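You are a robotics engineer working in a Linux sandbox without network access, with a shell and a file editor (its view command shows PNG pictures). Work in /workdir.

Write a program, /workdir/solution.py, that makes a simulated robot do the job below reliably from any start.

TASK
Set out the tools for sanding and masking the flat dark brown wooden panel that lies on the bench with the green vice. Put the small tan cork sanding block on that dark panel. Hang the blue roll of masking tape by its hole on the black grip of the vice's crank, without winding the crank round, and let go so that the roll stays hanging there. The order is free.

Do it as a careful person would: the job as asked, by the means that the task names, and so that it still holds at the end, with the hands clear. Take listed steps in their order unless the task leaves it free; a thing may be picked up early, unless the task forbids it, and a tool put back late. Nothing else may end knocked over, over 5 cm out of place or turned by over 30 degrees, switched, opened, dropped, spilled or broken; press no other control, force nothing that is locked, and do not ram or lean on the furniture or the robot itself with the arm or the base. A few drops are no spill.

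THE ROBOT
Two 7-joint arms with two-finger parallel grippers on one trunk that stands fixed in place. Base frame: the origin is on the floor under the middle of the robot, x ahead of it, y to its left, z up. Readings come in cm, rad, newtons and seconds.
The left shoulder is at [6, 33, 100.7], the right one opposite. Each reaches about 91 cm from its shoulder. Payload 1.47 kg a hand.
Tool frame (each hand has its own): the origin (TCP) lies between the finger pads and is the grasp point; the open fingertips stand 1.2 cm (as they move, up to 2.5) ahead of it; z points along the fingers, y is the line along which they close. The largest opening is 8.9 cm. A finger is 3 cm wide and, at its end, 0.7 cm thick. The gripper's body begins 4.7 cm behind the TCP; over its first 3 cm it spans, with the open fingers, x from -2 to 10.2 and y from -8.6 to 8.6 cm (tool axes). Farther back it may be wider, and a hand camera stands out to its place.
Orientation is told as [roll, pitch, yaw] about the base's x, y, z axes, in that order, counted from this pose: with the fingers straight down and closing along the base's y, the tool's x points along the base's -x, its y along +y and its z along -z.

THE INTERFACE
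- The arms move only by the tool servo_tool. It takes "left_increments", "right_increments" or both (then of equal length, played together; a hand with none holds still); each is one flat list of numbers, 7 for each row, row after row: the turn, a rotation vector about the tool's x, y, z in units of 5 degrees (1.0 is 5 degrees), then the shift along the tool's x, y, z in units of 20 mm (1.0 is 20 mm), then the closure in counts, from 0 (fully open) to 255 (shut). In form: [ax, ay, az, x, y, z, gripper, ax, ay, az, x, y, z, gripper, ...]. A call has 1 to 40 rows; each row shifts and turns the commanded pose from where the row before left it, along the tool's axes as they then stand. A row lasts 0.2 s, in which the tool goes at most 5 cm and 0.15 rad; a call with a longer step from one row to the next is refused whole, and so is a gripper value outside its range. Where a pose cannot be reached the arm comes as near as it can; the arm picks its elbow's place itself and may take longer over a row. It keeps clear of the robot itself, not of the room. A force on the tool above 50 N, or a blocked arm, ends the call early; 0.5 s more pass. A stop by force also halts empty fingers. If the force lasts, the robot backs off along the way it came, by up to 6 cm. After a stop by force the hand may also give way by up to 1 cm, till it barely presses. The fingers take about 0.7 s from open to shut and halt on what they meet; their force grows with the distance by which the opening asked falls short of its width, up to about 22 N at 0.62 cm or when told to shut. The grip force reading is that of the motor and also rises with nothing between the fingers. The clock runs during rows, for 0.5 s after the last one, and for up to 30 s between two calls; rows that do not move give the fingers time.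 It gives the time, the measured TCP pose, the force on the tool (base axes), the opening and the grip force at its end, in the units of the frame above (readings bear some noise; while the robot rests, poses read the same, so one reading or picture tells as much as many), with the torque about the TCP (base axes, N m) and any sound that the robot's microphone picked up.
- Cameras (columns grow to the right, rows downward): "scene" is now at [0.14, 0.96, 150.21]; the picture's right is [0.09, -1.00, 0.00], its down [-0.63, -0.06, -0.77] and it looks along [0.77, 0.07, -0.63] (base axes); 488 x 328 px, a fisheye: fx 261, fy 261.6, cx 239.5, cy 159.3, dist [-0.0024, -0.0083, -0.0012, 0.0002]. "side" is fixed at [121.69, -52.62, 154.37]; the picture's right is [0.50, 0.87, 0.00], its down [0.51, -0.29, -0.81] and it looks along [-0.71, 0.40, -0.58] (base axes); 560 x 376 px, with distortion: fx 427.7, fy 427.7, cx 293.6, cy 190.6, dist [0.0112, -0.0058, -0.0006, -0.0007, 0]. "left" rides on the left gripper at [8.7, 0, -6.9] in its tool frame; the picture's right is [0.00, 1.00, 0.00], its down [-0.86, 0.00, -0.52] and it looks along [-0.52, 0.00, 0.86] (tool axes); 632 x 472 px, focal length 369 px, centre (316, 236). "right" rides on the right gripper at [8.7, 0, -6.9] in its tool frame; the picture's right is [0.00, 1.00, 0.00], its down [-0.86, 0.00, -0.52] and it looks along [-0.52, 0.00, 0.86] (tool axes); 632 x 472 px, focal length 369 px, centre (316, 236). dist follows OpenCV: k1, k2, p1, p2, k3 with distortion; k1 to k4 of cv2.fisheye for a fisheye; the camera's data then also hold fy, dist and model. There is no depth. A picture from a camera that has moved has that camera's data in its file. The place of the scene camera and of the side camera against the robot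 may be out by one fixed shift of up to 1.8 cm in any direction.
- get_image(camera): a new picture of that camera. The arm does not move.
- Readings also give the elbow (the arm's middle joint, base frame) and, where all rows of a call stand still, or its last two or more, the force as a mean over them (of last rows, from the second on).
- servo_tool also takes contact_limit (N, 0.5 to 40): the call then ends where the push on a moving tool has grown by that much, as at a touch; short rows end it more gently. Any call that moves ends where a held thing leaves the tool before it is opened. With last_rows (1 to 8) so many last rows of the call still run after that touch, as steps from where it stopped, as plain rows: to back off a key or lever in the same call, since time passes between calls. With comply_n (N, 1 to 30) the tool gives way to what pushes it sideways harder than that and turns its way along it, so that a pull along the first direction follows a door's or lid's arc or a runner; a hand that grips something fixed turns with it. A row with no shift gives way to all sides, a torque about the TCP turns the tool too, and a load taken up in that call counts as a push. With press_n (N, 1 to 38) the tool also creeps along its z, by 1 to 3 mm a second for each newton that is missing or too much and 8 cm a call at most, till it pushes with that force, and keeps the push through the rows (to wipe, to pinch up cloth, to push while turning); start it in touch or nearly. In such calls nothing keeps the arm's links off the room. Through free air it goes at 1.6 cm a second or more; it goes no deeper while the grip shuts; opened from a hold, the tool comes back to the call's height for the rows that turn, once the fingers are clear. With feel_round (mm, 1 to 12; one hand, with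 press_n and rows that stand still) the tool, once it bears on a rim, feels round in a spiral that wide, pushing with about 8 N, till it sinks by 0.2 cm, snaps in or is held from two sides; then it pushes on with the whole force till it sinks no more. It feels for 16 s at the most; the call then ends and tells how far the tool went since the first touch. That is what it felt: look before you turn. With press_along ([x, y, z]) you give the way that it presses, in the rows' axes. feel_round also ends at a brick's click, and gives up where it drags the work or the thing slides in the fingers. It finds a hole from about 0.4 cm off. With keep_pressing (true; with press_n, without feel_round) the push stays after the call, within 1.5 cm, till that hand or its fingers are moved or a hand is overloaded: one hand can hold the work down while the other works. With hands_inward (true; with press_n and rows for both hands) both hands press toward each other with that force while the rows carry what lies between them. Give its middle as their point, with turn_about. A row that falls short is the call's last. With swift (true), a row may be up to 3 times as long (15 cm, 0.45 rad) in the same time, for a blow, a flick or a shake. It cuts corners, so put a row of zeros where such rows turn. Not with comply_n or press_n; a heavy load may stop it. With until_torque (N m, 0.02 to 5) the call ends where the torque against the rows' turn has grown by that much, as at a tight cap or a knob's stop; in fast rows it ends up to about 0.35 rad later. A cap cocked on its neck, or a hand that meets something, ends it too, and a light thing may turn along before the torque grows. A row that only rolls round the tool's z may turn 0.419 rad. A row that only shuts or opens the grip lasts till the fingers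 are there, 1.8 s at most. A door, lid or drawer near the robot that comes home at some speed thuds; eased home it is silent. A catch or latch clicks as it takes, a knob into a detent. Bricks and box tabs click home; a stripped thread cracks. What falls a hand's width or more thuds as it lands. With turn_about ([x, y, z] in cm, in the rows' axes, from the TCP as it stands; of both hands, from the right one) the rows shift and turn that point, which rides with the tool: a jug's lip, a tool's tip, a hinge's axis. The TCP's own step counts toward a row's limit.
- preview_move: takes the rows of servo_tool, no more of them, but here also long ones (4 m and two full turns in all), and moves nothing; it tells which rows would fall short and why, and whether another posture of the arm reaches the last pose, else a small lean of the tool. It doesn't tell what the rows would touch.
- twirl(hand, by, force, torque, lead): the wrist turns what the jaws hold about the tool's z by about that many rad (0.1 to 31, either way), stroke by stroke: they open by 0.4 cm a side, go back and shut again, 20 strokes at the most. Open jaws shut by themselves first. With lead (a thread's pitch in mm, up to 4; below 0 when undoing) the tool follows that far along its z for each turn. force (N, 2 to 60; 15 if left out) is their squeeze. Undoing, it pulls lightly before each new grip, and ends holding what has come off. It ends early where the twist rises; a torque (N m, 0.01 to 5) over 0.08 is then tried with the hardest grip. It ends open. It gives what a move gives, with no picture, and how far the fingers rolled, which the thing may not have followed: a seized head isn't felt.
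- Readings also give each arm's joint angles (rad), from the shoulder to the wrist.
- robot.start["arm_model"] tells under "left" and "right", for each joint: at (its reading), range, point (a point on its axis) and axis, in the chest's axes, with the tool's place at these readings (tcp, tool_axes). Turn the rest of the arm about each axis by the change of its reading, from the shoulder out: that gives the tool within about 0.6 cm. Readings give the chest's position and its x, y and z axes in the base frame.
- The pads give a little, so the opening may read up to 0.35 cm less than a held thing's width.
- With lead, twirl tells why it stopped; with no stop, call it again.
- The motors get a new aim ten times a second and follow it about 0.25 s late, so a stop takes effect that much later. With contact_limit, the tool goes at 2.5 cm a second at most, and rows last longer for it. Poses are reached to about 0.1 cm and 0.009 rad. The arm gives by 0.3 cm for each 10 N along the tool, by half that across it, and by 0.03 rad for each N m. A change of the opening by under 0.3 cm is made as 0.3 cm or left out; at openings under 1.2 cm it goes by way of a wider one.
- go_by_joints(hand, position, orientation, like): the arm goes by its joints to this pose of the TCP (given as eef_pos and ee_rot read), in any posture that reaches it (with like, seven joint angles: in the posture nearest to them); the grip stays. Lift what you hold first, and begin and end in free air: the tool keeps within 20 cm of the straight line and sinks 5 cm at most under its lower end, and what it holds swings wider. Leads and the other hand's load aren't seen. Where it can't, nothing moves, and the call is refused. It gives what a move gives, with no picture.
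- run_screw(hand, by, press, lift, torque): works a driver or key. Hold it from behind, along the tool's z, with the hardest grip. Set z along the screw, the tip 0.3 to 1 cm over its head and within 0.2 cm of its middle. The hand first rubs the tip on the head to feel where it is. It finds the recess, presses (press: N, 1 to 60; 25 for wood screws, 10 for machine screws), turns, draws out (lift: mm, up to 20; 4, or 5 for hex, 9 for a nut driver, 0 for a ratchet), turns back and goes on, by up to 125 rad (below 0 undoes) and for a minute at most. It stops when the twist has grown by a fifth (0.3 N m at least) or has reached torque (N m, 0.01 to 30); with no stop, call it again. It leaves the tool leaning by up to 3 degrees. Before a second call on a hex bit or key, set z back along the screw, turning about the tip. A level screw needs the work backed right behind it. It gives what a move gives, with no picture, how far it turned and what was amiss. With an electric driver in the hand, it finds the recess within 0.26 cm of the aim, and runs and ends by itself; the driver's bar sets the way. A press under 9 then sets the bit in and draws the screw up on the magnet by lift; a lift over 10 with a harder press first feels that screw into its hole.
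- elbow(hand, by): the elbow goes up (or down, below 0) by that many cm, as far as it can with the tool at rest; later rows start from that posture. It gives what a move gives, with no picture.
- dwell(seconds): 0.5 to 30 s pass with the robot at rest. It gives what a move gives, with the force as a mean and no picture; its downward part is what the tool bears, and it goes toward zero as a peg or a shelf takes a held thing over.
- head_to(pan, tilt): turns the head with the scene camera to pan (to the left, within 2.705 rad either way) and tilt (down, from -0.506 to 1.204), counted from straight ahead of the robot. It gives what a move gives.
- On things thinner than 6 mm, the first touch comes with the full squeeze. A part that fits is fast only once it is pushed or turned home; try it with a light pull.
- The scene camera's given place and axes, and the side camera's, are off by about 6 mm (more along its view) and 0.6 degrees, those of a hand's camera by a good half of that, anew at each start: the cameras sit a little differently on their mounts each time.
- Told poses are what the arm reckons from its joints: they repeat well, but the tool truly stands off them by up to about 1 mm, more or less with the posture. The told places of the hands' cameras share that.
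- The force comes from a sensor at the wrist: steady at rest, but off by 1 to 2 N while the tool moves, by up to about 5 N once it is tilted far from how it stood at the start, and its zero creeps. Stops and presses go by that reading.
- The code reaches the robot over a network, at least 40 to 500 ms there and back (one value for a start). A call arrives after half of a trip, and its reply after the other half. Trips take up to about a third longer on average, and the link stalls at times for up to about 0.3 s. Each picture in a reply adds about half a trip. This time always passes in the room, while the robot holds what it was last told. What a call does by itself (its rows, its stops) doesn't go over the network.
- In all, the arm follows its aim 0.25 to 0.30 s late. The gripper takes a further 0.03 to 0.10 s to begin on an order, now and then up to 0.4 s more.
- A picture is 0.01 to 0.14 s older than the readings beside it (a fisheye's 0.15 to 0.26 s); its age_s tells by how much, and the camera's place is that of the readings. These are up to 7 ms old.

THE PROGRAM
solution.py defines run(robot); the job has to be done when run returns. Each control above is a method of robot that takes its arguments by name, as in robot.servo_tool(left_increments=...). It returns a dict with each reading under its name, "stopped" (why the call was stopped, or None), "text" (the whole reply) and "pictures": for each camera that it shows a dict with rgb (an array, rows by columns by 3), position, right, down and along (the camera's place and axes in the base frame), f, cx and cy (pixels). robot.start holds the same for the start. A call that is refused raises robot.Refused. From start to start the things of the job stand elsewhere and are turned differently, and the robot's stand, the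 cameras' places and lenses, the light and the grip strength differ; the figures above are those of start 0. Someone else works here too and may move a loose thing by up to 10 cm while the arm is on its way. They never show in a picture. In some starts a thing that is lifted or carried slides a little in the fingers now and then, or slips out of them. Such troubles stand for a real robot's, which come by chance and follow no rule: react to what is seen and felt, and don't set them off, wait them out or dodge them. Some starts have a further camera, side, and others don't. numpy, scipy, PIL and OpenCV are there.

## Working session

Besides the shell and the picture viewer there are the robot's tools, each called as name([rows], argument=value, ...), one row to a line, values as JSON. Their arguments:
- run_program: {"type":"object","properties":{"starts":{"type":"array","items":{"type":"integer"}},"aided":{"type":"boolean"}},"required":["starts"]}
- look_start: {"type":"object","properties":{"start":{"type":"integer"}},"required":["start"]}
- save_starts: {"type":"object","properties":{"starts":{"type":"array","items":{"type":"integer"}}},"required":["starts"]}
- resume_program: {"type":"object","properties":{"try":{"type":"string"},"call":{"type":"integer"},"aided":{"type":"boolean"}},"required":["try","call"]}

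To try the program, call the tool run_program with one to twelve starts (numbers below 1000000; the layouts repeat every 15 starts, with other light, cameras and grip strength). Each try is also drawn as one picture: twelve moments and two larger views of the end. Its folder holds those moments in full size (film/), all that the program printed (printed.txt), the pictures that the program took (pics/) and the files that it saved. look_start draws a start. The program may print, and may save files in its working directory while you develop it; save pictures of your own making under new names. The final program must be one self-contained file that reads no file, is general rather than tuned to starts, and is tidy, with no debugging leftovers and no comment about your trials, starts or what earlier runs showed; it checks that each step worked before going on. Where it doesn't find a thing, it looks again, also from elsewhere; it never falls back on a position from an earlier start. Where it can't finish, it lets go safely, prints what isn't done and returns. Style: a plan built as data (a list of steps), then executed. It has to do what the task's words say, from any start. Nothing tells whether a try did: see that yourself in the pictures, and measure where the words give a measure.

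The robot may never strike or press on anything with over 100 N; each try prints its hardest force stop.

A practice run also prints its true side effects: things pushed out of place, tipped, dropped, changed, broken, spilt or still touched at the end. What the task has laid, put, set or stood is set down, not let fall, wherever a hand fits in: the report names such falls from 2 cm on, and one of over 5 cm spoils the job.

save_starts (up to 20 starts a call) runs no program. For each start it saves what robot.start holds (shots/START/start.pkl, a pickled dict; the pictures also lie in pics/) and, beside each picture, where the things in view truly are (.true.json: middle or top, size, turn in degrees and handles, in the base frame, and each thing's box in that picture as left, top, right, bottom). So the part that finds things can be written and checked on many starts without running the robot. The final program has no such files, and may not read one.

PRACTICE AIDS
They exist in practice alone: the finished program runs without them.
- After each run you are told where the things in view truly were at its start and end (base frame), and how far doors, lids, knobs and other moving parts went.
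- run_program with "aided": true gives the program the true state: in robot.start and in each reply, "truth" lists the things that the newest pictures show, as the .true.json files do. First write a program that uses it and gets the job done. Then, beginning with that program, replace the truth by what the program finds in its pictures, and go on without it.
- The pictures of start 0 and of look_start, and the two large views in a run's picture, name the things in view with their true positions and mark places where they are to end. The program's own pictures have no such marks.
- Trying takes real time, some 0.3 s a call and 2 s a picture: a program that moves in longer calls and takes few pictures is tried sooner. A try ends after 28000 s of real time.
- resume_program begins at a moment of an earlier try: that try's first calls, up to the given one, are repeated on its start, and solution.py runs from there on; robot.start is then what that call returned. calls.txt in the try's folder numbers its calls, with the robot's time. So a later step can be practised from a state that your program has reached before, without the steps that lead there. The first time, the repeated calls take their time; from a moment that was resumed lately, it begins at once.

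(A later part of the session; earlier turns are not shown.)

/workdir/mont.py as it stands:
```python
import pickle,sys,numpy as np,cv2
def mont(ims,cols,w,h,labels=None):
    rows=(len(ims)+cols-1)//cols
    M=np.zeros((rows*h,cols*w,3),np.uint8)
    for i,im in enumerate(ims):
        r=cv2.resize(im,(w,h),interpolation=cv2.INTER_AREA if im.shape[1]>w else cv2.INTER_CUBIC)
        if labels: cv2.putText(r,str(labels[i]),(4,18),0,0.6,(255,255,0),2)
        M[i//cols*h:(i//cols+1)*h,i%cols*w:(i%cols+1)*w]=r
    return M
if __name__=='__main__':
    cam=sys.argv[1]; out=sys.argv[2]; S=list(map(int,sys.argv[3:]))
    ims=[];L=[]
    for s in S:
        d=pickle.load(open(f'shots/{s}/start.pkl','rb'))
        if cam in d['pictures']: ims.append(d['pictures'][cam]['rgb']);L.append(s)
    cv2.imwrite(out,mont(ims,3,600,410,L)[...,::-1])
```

View /workdir/v/a.png

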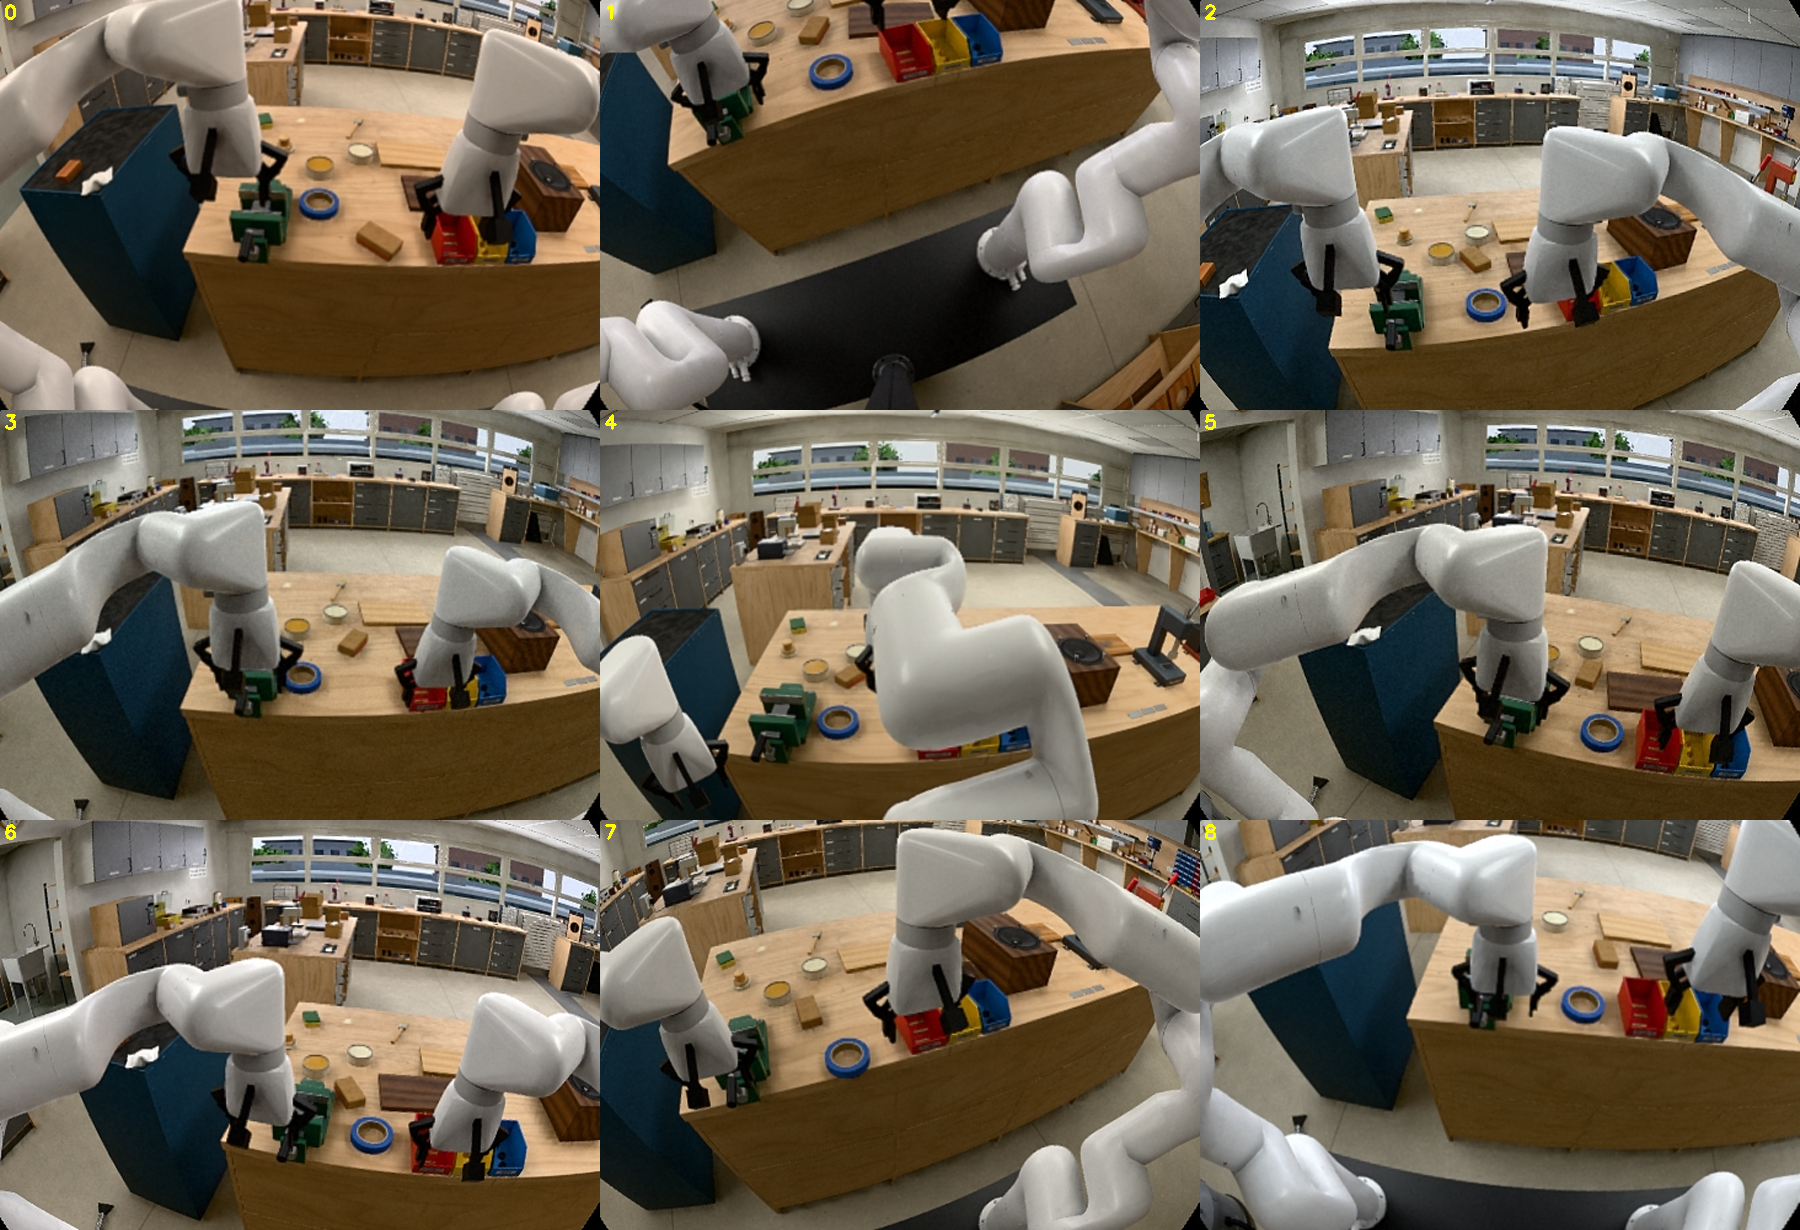

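View /workdir/v/c.png

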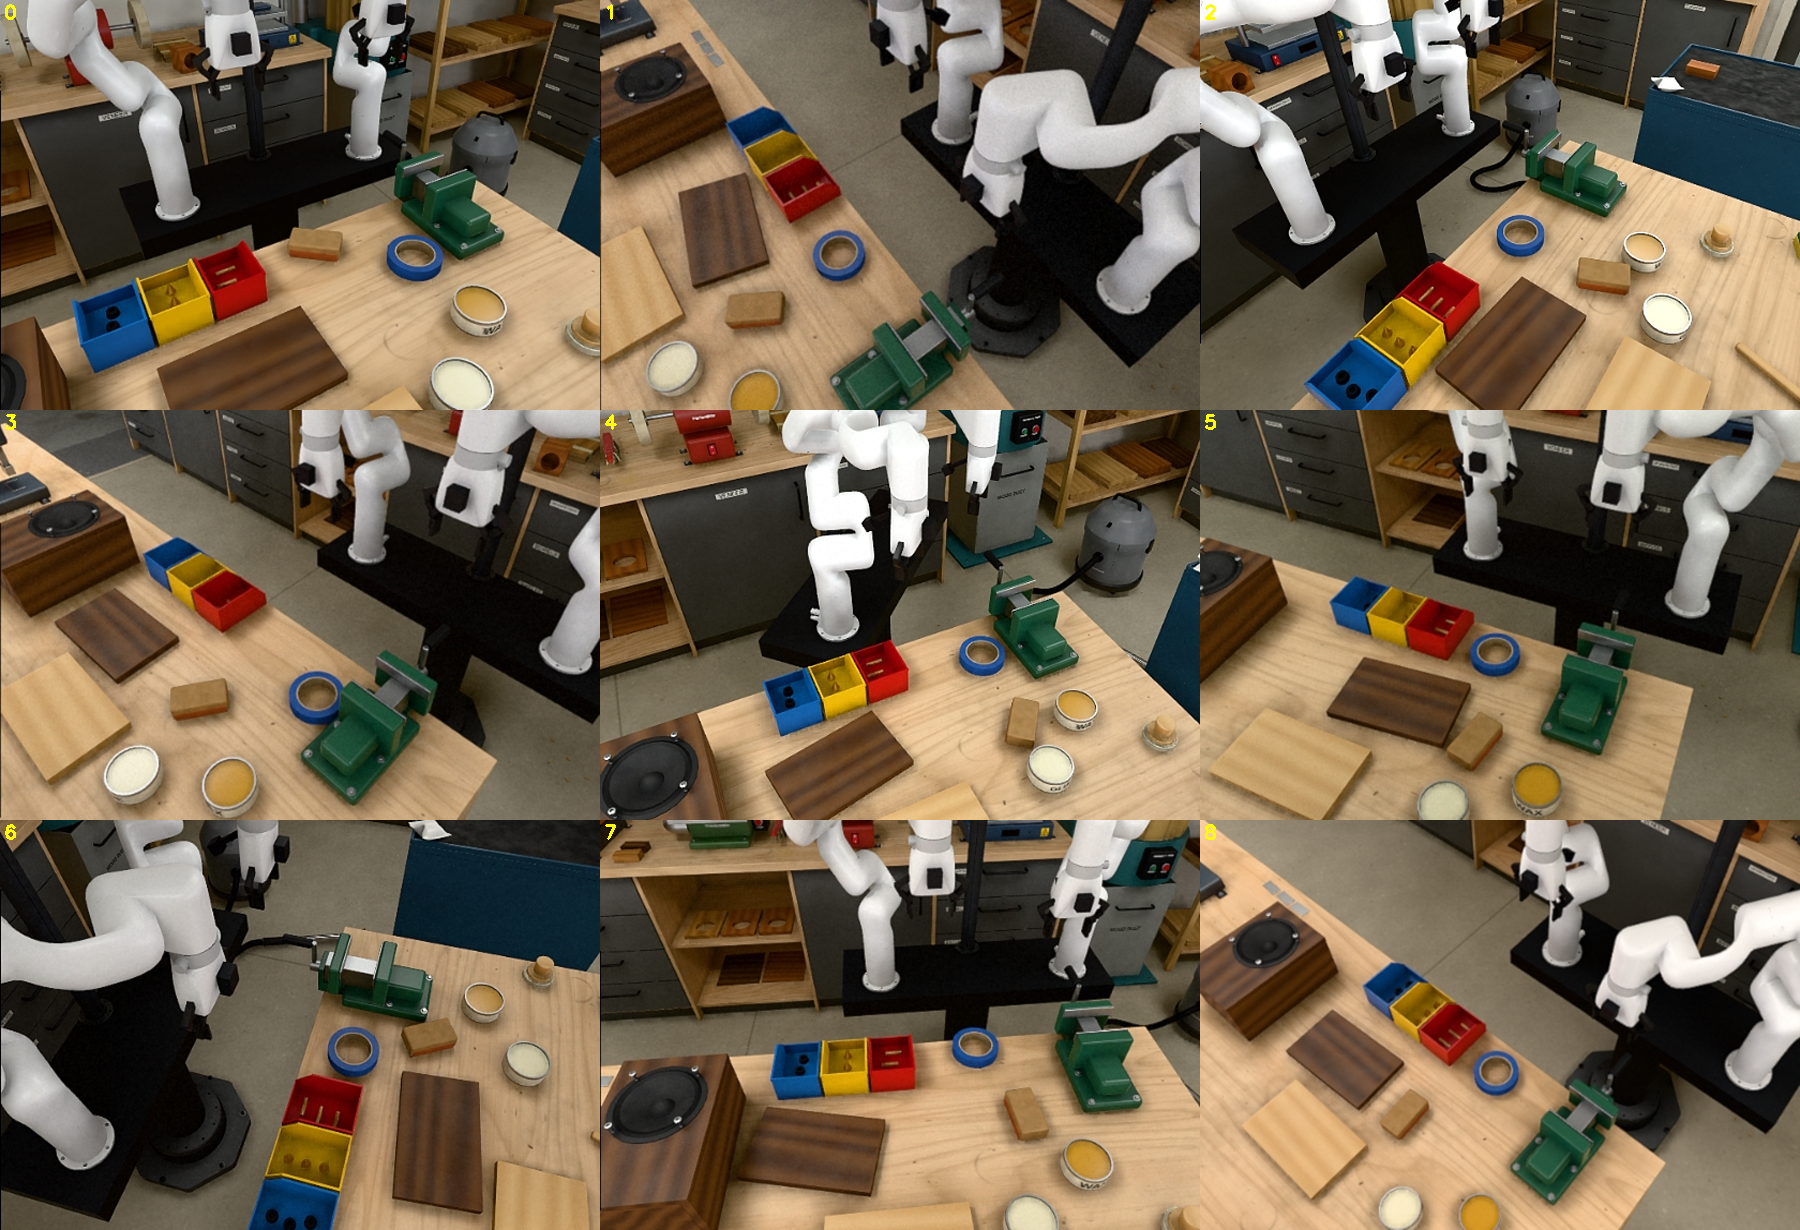

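```bash
cd /workdir; python3 mont.py left v/d.png 0 1 2 3 4 5 6 7 8; python3 mont.py side v/e.png 9 10 11 12 13 14
```

```text
(no output)
```

View /workdir/v/d.png

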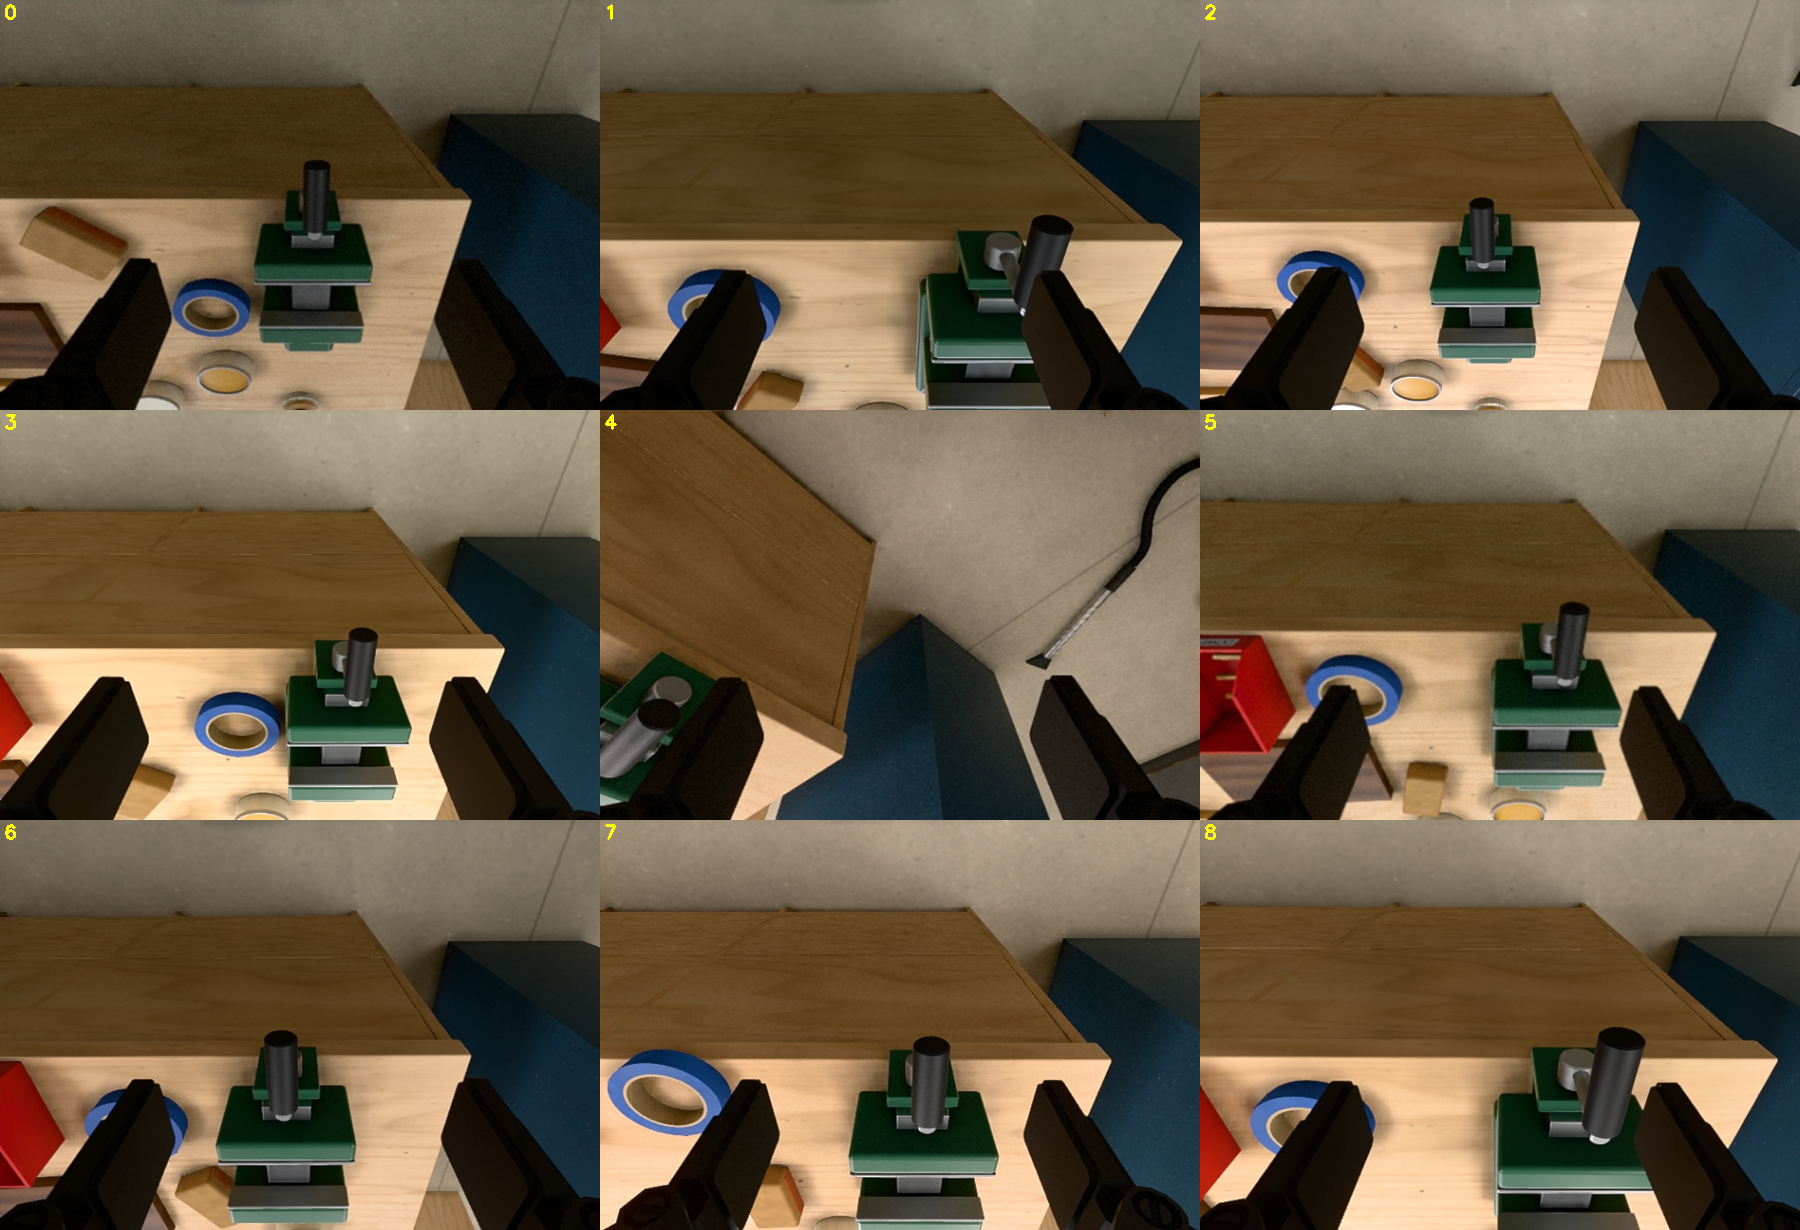

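View /workdir/v/e.png

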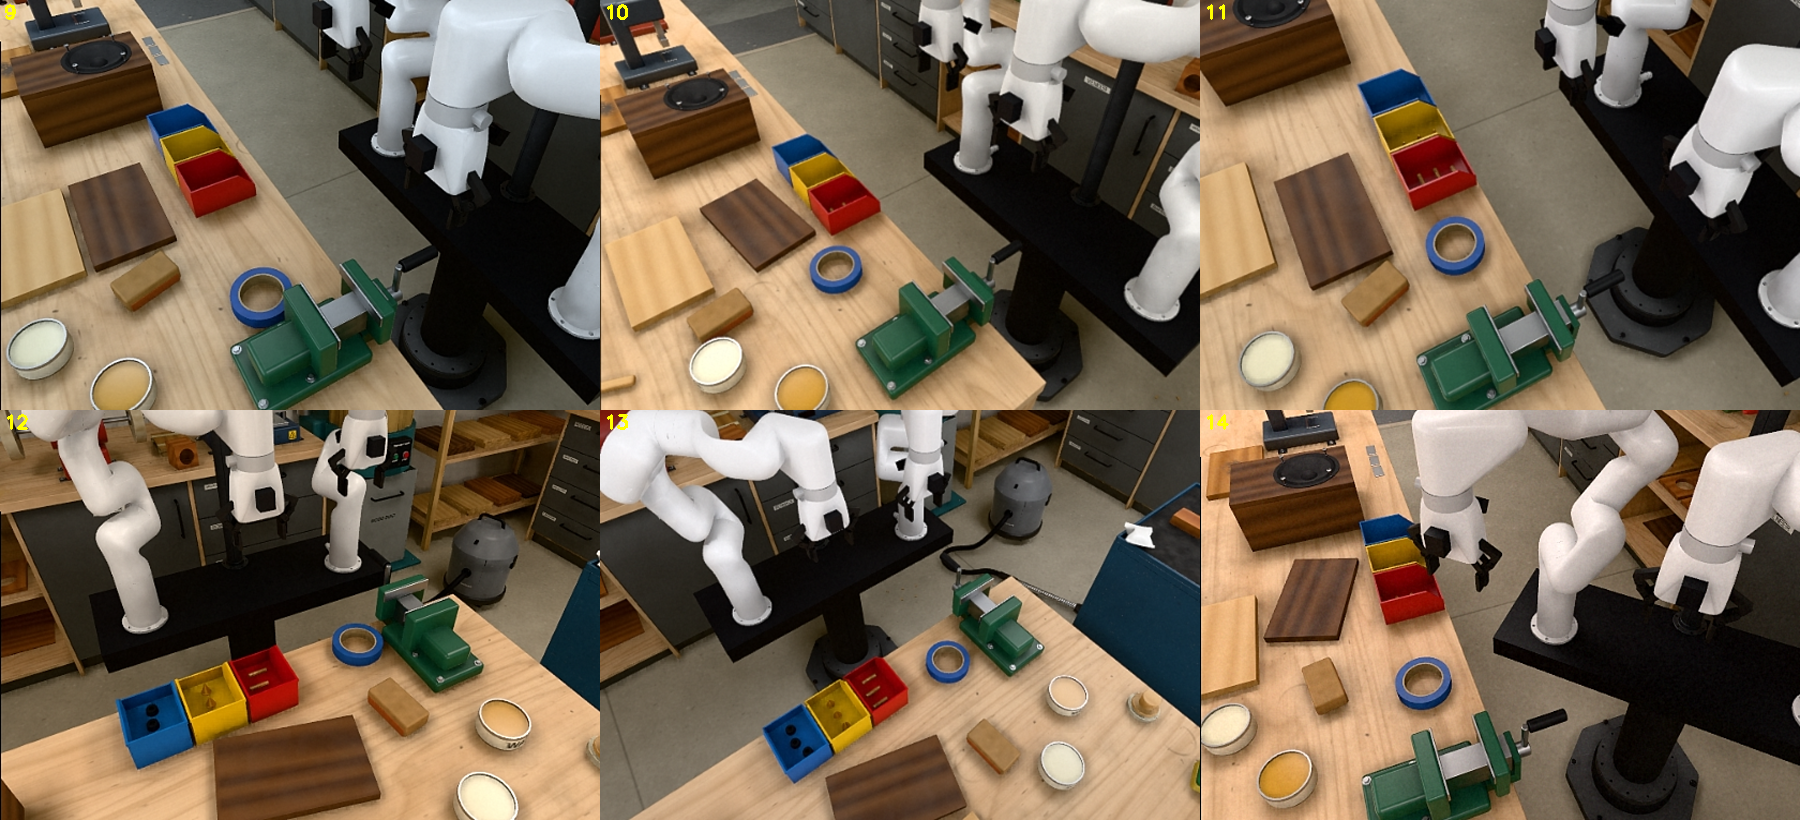

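```bash
cd /workdir; cat > solution.py <<'E'
import numpy as np, time
from scipy.spatial.transform import Rotation as Rot
def show(tag, r):
    print('---', tag, {k:(list(v) if k=='pictures' else v) for k,v in r.items() if k not in ('truth','text','arm_model') and not k.startswith('left')})
    print(r['text'][:1500] if tag.startswith('T') else '')
def run(robot):
    print([a for a in dir(robot) if not a.startswith('_')])
    r=robot.preview_move(right_increments=[0,0,0,-10,0,0,0, 0,0,0,-15,0,0,0]); show('Tprev',r)
    r=robot.preview_move(right_increments=[0,0,18,0,0,0,0, 0,0,18,0,0,0,0]); show('Tprev2',r)
    r=robot.preview_move(right_increments=[0,0,-18,0,0,0,0, 0,0,-18,0,0,0,0]); show('Tprev3',r)
    r=robot.servo_tool(right_increments=[0,0,0,0,0,-1,0]*4, left_increments=[0,0,0,0,2,-0.3,0]*16+[] if False else [0,0,0,0,2,-1,0]*4); show('Tservo',r)
    r=robot.go_by_joints(hand='left',position=[20,55,125],orientation=[0,0,0.8]); show('Tgbj',r)
    r=robot.go_by_joints(hand='right',position=[50,-20,125],orientation=[0,0.5,3.14]); show('Tgbj',r)
    r=robot.get_image(camera='right'); show('Timg',r)
    r=robot.head_to(pan=-0.2,tilt=0.7); show('Thead',r)
    for g in (255,200,150,100,50,0):
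        r=robot.servo_tool(right_increments=[0,0,0,0,0,0,g]); print(g,r['right_width'],r['right_grasp_force'],r['clock'],list(r['pictures']))
    r=robot.dwell(seconds=0.5); show('dwell',r)
E
```

```text
(no output)
```

run_program(starts=[0], aided=true)

```text
start 0: the program ran to its end; ended at 20 s after 15 calls; force stops 0; side effects: none; picture: runs/002_start0/film.png
truly, at the start (base frame, cm): cork sanding block middle [56.5, -15.2, 89.7], turned 141.0 degrees; walnut top panel middle [78.0, -39.1, 88.9], turned -90.0 degrees; masking tape middle [70.0, 0.6, 89.2], turned -54.0 degrees; bench vice crank middle [44.9, 15.0, 97.3], turned to 0.0 degrees (shut 0.0, open 2400.0); bench vice jaw middle [52.8, 15.0, 95.4], slid to 0.0 (shut 0.0, open 6.0); wooden dowel middle [53.5, -34.4, 88.7], turned -90.0 degrees; parts bin middle [57.5, -35.1, 91.6], turned -90.0 degrees; wooden dowel middle [57.0, -35.5, 88.7], turned -90.0 degrees; wooden dowel middle [60.5, -35.7, 88.7], turned -90.0 degrees; brass spike middle [53.5, -45.5, 89.5], turned -90.0 degrees; parts bin middle [57.5, -45.6, 91.6], turned -90.0 degrees; brass spike middle [57.0, -45.6, 89.5], turned -90.0 degrees
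truly, at the end (base frame, cm): cork sanding block middle [56.5, -15.2, 89.7], turned 141.0 degrees; walnut top panel middle [78.0, -39.1, 88.9], turned -90.0 degrees; masking tape middle [70.0, 0.6, 89.2], turned -54.0 degrees; parts bin middle [57.5, -35.1, 91.6], turned -90.0 degrees; wooden dowel middle [53.5, -34.4, 88.7], turned -90.0 degrees; wooden dowel middle [57.0, -35.5, 88.7], turned -90.0 degrees; wooden dowel middle [60.5, -35.7, 88.7], turned -90.0 degrees; parts bin middle [57.5, -45.6, 91.6], turned -90.0 degrees; brass spike middle [53.5, -45.5, 89.5], turned -90.0 degrees; brass spike middle [57.0, -45.6, 89.5], turned -90.0 degrees; bench vice crank middle [44.9, 15.0, 97.3], turned to 0.0 degrees (shut 0.0, open 2400.0)
truly, parts that move: bench vice crank turns from 0 (shut) to 2400 (open) degrees: 0 at the start, 0 to 0 on the way, 0 at the end; bench vice jaw slides from 0 (shut) to 60 (open) mm: 0 at the start, 0 to 0 on the way, 0 at the end
orce: 0.0
left_joint angles: [0.194, -0.712, -0.52, 1.635, -0.389, 2.117, -2.77]
left_elbow: [-8.89, 38.6, 125.91]
right_eef_pos: [50.06, -20.02, 125.07]
right_ee_rot: [-0.002, 0.503, 3.14]
right_ft_force: [-0.8, 0.3, 0.3]
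right_torque: [-0.07, -0.09, -0.03]
right_width: 8.88
right_grasp_force: 0.1
right_joint angles: [-0.602, -0.476, 0.66, 1.738, 0.26, 1.279, 0.066]
right_elbow: [-0.2, -24.8, 128.61]
chest position: [0.0, 0.0, 100.69]
chest axes: [[1.0, 0.0, 0.0], [0.0, 1.0, 0.0], [0.0, 0.0, 1.0]]
head pan, tilt: [0.093, 0.688]
--- Timg {'stopped': None, 'taken': '', 'pictures': ['right']}
taken
--- Thead {'stopped': None, 'clock': 10.8, 'right_eef_pos': [50.06, -20.03, 125.05], 'right_ee_rot': [-0.002, 0.502, -3.142], 'right_ft_force': [-0.7, 0.4, 0.4], 'right_torque': [-0.07, -0.07, -0.03], 'right_width': 8.88, 'right_grasp_force': 0.0, 'right_joint angles': [-0.6, -0.476, 0.658, 1.74, 0.26, 1.279, 0.065], 'right_elbow': [-0.2, -24.8, 128.61], 'chest position': [0.0, 0.0, 100.69], 'chest axes': [[1.0, 0.0, 0.0], [0.0, 1.0, 0.0], [0.0, 0.0, 1.0]], 'head pan, tilt': [-0.202, 0.7], 'pictures': []}
clock: 10.8
left_eef_pos: [20.07, 54.92, 124.99]
left_ee_rot: [0.002, 0.002, 0.796]
left_ft_force: [-0.2, 0.0, 0.0]
left_torque: [0.01, -0.03, 0.0]
left_width: 8.88
left_grasp_force: 0.0
left_joint angles: [0.194, -0.712, -0.52, 1.635, -0.389, 2.117, -2.77]
left_elbow: [-8.89, 38.6, 125.91]
right_eef_pos: [50.06, -20.03, 125.05]
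right_ee_rot: [-0.002, 0.502, -3.142]
right_ft_force: [-0.7, 0.4, 0.4]
right_torque: [-0.07, -0.07, -0.03]
right_width: 8.88
right_grasp_force: 0.0
right_joint angles: [-0.6, -0.476, 0.658, 1.74, 0.26, 1.279, 0.065]
right_elbow: [-0.2, -24.8, 128.61]
chest position: [0.0, 0.0, 100.69]
chest axes: [[1.0, 0.0, 0.0], [0.0, 1.0, 0.0], [0.0, 0.0, 1.0]]
head pan, tilt: [-0.202, 0.7]
255 0.0 17.2 12.4 []
200 1.89 0.1 13.6 []
150 3.68 0.1 14.8 []
100 5.4 0.1 16.0 []
50 7.2 0.1 17.2 []
0 8.88 0.2 18.4 []
--- dwell {'stopped': None, 'clock': 19.7, 'right_eef_pos': [50.05, -20.03, 125.05], 'right_ee_rot': [-0.002, 0.502, -3.142], 'right_ft_force': [-0.6, 0.3, 0.4], 'right_mean force': [-0.77, 0.29, 0.39], 'right_torque': [-0.06, -0.06, -0.02], 'right_width': 8.88, 'right_grasp_force': 0.1, 'right_joint angles': [-0.6, -0.476, 0.658, 1.74, 0.26, 1.279, 0.065], 'right_elbow': [-0.2, -24.8, 128.61], 'chest position': [0.0, 0.0, 100.69], 'chest axes': [[1.0, 0.0, 0.0], [0.0, 1.0, 0.0], [0.0, 0.0, 1.0]], 'head pan, tilt': [-0.202, 0.7], 'pictures': []}
```

```bash
cd /workdir; ls -R runs | head -40; cut -c1-900 runs/002_start0/printed.txt | grep -v '^left\|^right\|^chest\|^head' | head -40; cat runs/002_start0/calls.txt | cut -c1-200
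```

```text
runs:
002_start0

runs/002_start0:
calls.txt
film
film.png
pics
printed.txt
solution.py

runs/002_start0/film:
00_0s.png
01_0s.png
02_5s.png
03_5s.png
04_5s.png
05_11s.png
06_11s.png
07_16s.png
08_16s.png
09_16s.png
10_20s.png
11_20s.png

runs/002_start0/pics:
000_left.json
000_left.png
000_right.json
000_right.png
000_scene.json
000_scene.png
000_side.json
000_side.png
008_right.json
008_right.png
['Refused', 'start']
--- Tprev {'stopped': None, 'right hand would fall short': 'row 2 (row 2: the arm is stretched; short by 20.8 cm and 0.0 rad; no clear posture reaches the last pose from here)', 'pictures': []}
--- Tprev2 {'stopped': None, 'every row is in reach': '', 'pictures': []}
every row is in reach
--- Tprev3 {'stopped': None, 'right hand would fall short': "row 2 (row 2: the arm would meet the robot's body; short by 0.0 cm and 1.239 rad; another posture of the arm reaches the last pose)", 'pictures': []}
--- Tservo {'stopped': None, 'clock': 2.3, 'right_eef_pos': [33.43, -20.37, 124.75], 'right_ee_rot': [-0.001, 0.0, 0.0], 'right_ft_force': [-0.1, -0.4, -0.5], 'right_torque': [0.03, -0.01, -0.01], 'right_width': 8.88, 'right_grasp_force': 0.0, 'right_joint angles': [1.194, -0.471, -0.45, 1.585, -0.216, 1.979, -2.442], 'right_elbow': [4.79, -42.28, 129.0], "right joints allow a turn about the tool's z of": [5.934, -1.571], 'chest position': [0.01, -0.02, 100.69], 'chest axes': [[1.0, 0.0, -0.0001], [0.0, 1.0, 0.0002], [0.0001, -0.0002, 1.0]], 'head pan, tilt': [0.093, 0.688], 'pictures': []}
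clock: 2.3
--- Tgbj {'stopped': None, 'clock': 5.1, 'right_eef_pos': [33.41, -20.39, 124.8], 'right_ee_rot': [-0.001, 0.0, 0.0], 'right_ft_force': [-0.4, -0.2, 0.2], 'right_torque': [0.02, -0.06, 0.0], 'right_width': 8.88, 'right_grasp_force': 0.0, 'right_joint angles': [1.192, -0.471, -0.45, 1.583, -0.216, 1.979, -2.442], 'right_elbow': [4.79, -42.28, 129.0], 'chest position': [0.0, 0.0, 100.69], 'chest axes': [[1.0, 0.0, 0.0], [0.0, 1.0, 0.0], [0.0, 0.0, 1.0]], 'head pan, tilt': [0.093, 0.688], 'pictures': []}
clock: 5.1
--- Tgbj {'stopped': None, 'clock': 8.9, 'right_eef_pos': [50.06, -20.02, 125.07], 'right_ee_rot': [-0.002, 0.503, 3.14], 'right_ft_force': [-0.8, 0.3, 0.3], 'right_torque': [-0.07, -0.09, -0.03], 'right_width': 8.88, 'right_grasp_force': 0.1, 'right_joint angles': [-0.602, -0.476, 0.66, 1.738, 0.26, 1.279, 0.066], 'right_elbow': [-0.2, -24.8, 128.61], 'chest position': [0.0, 0.0, 100.69], 'chest axes': [[1.0, 0.0, 0.0], [0.0, 1.0, 0.0], [0.0, 0.0, 1.0]], 'head pan, tilt': [0.093, 0.688], 'pictures': []}
clock: 8.9
--- Timg {'stopped': None, 'taken': '', 'pictures': ['right']}
taken
--- Thead {'stopped': None, 'clock': 10.8, 'right_eef_pos': [50.06, -20.03, 125.05], 'right_ee_rot': [-0.002, 0.502, -3.142], 'right_ft_force': [-0.7, 0.4, 0.4], 'right_torque': [-0.07, -0.07, -0.03], 'right_width': 8.88, 'right_grasp_force': 0.0, 'right_joint angles': [-0.6, -0.476, 0.658, 1.74, 0.26, 1.279, 0.065], 'right_elbow': [-0.2, -24.8, 128.61], 'chest position': [0.0, 0.0, 100.69], 'chest axes': [[1.0, 0.0, 0.0], [0.0, 1.0, 0.0], [0.0, 0.0, 1.0]], 'head pan, tilt': [-0.202, 0.7], 'pictures': []}
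clock: 10.8
255 0.0 17.2 12.4 []
200 1.89 0.1 13.6 []
150 3.68 0.1 14.8 []
100 5.4 0.1 16.0 []
50 7.2 0.1 17.2 []
0 8.88 0.2 18.4 []
--- dwell {'stopped': None, 'clock': 19.7, 'right_eef_pos': [50.05, -20.03, 125.05], 'right_ee_rot': [-0.002, 0.502, -3.142], 'right_ft_force': [-0.6, 0.3, 0.4], 'right_mean force': [-0.77, 0.29, 0.39], 'right_torque': [-0.06, -0.06, -0.02], 'right_width': 8.88, 'right_grasp_force': 0.1, 'right_joint angles': [-0.6, -0.476, 0.658, 1.74, 0.26, 1.279, 0.065], 'right_elbow': [-0.2, -24.8, 128.61], 'chest position': [0.0, 0.0, 100.69], 'chest axes': [[1.0, 0.0, 0.0], [0.0, 1.0, 0.0], [0.0, 0.0, 1.0]], 'head pan, tilt': [-0.202, 0.7], 'pictures': []}

1 0.2 s preview_move
2 0.5 s preview_move
3 0.7 s preview_move
4 2.3 s servo_tool
5 5.1 s go_by_joints
6 8.9 s go_by_joints
7 9.2 s get_image
8 10.8 s head_to
9 12.4 s servo_tool
10 13.6 s servo_tool
11 14.8 s servo_tool
12 16.0 s servo_tool
13 17.2 s servo_tool
14 18.4 s servo_tool
15 19.7 s dwell
```

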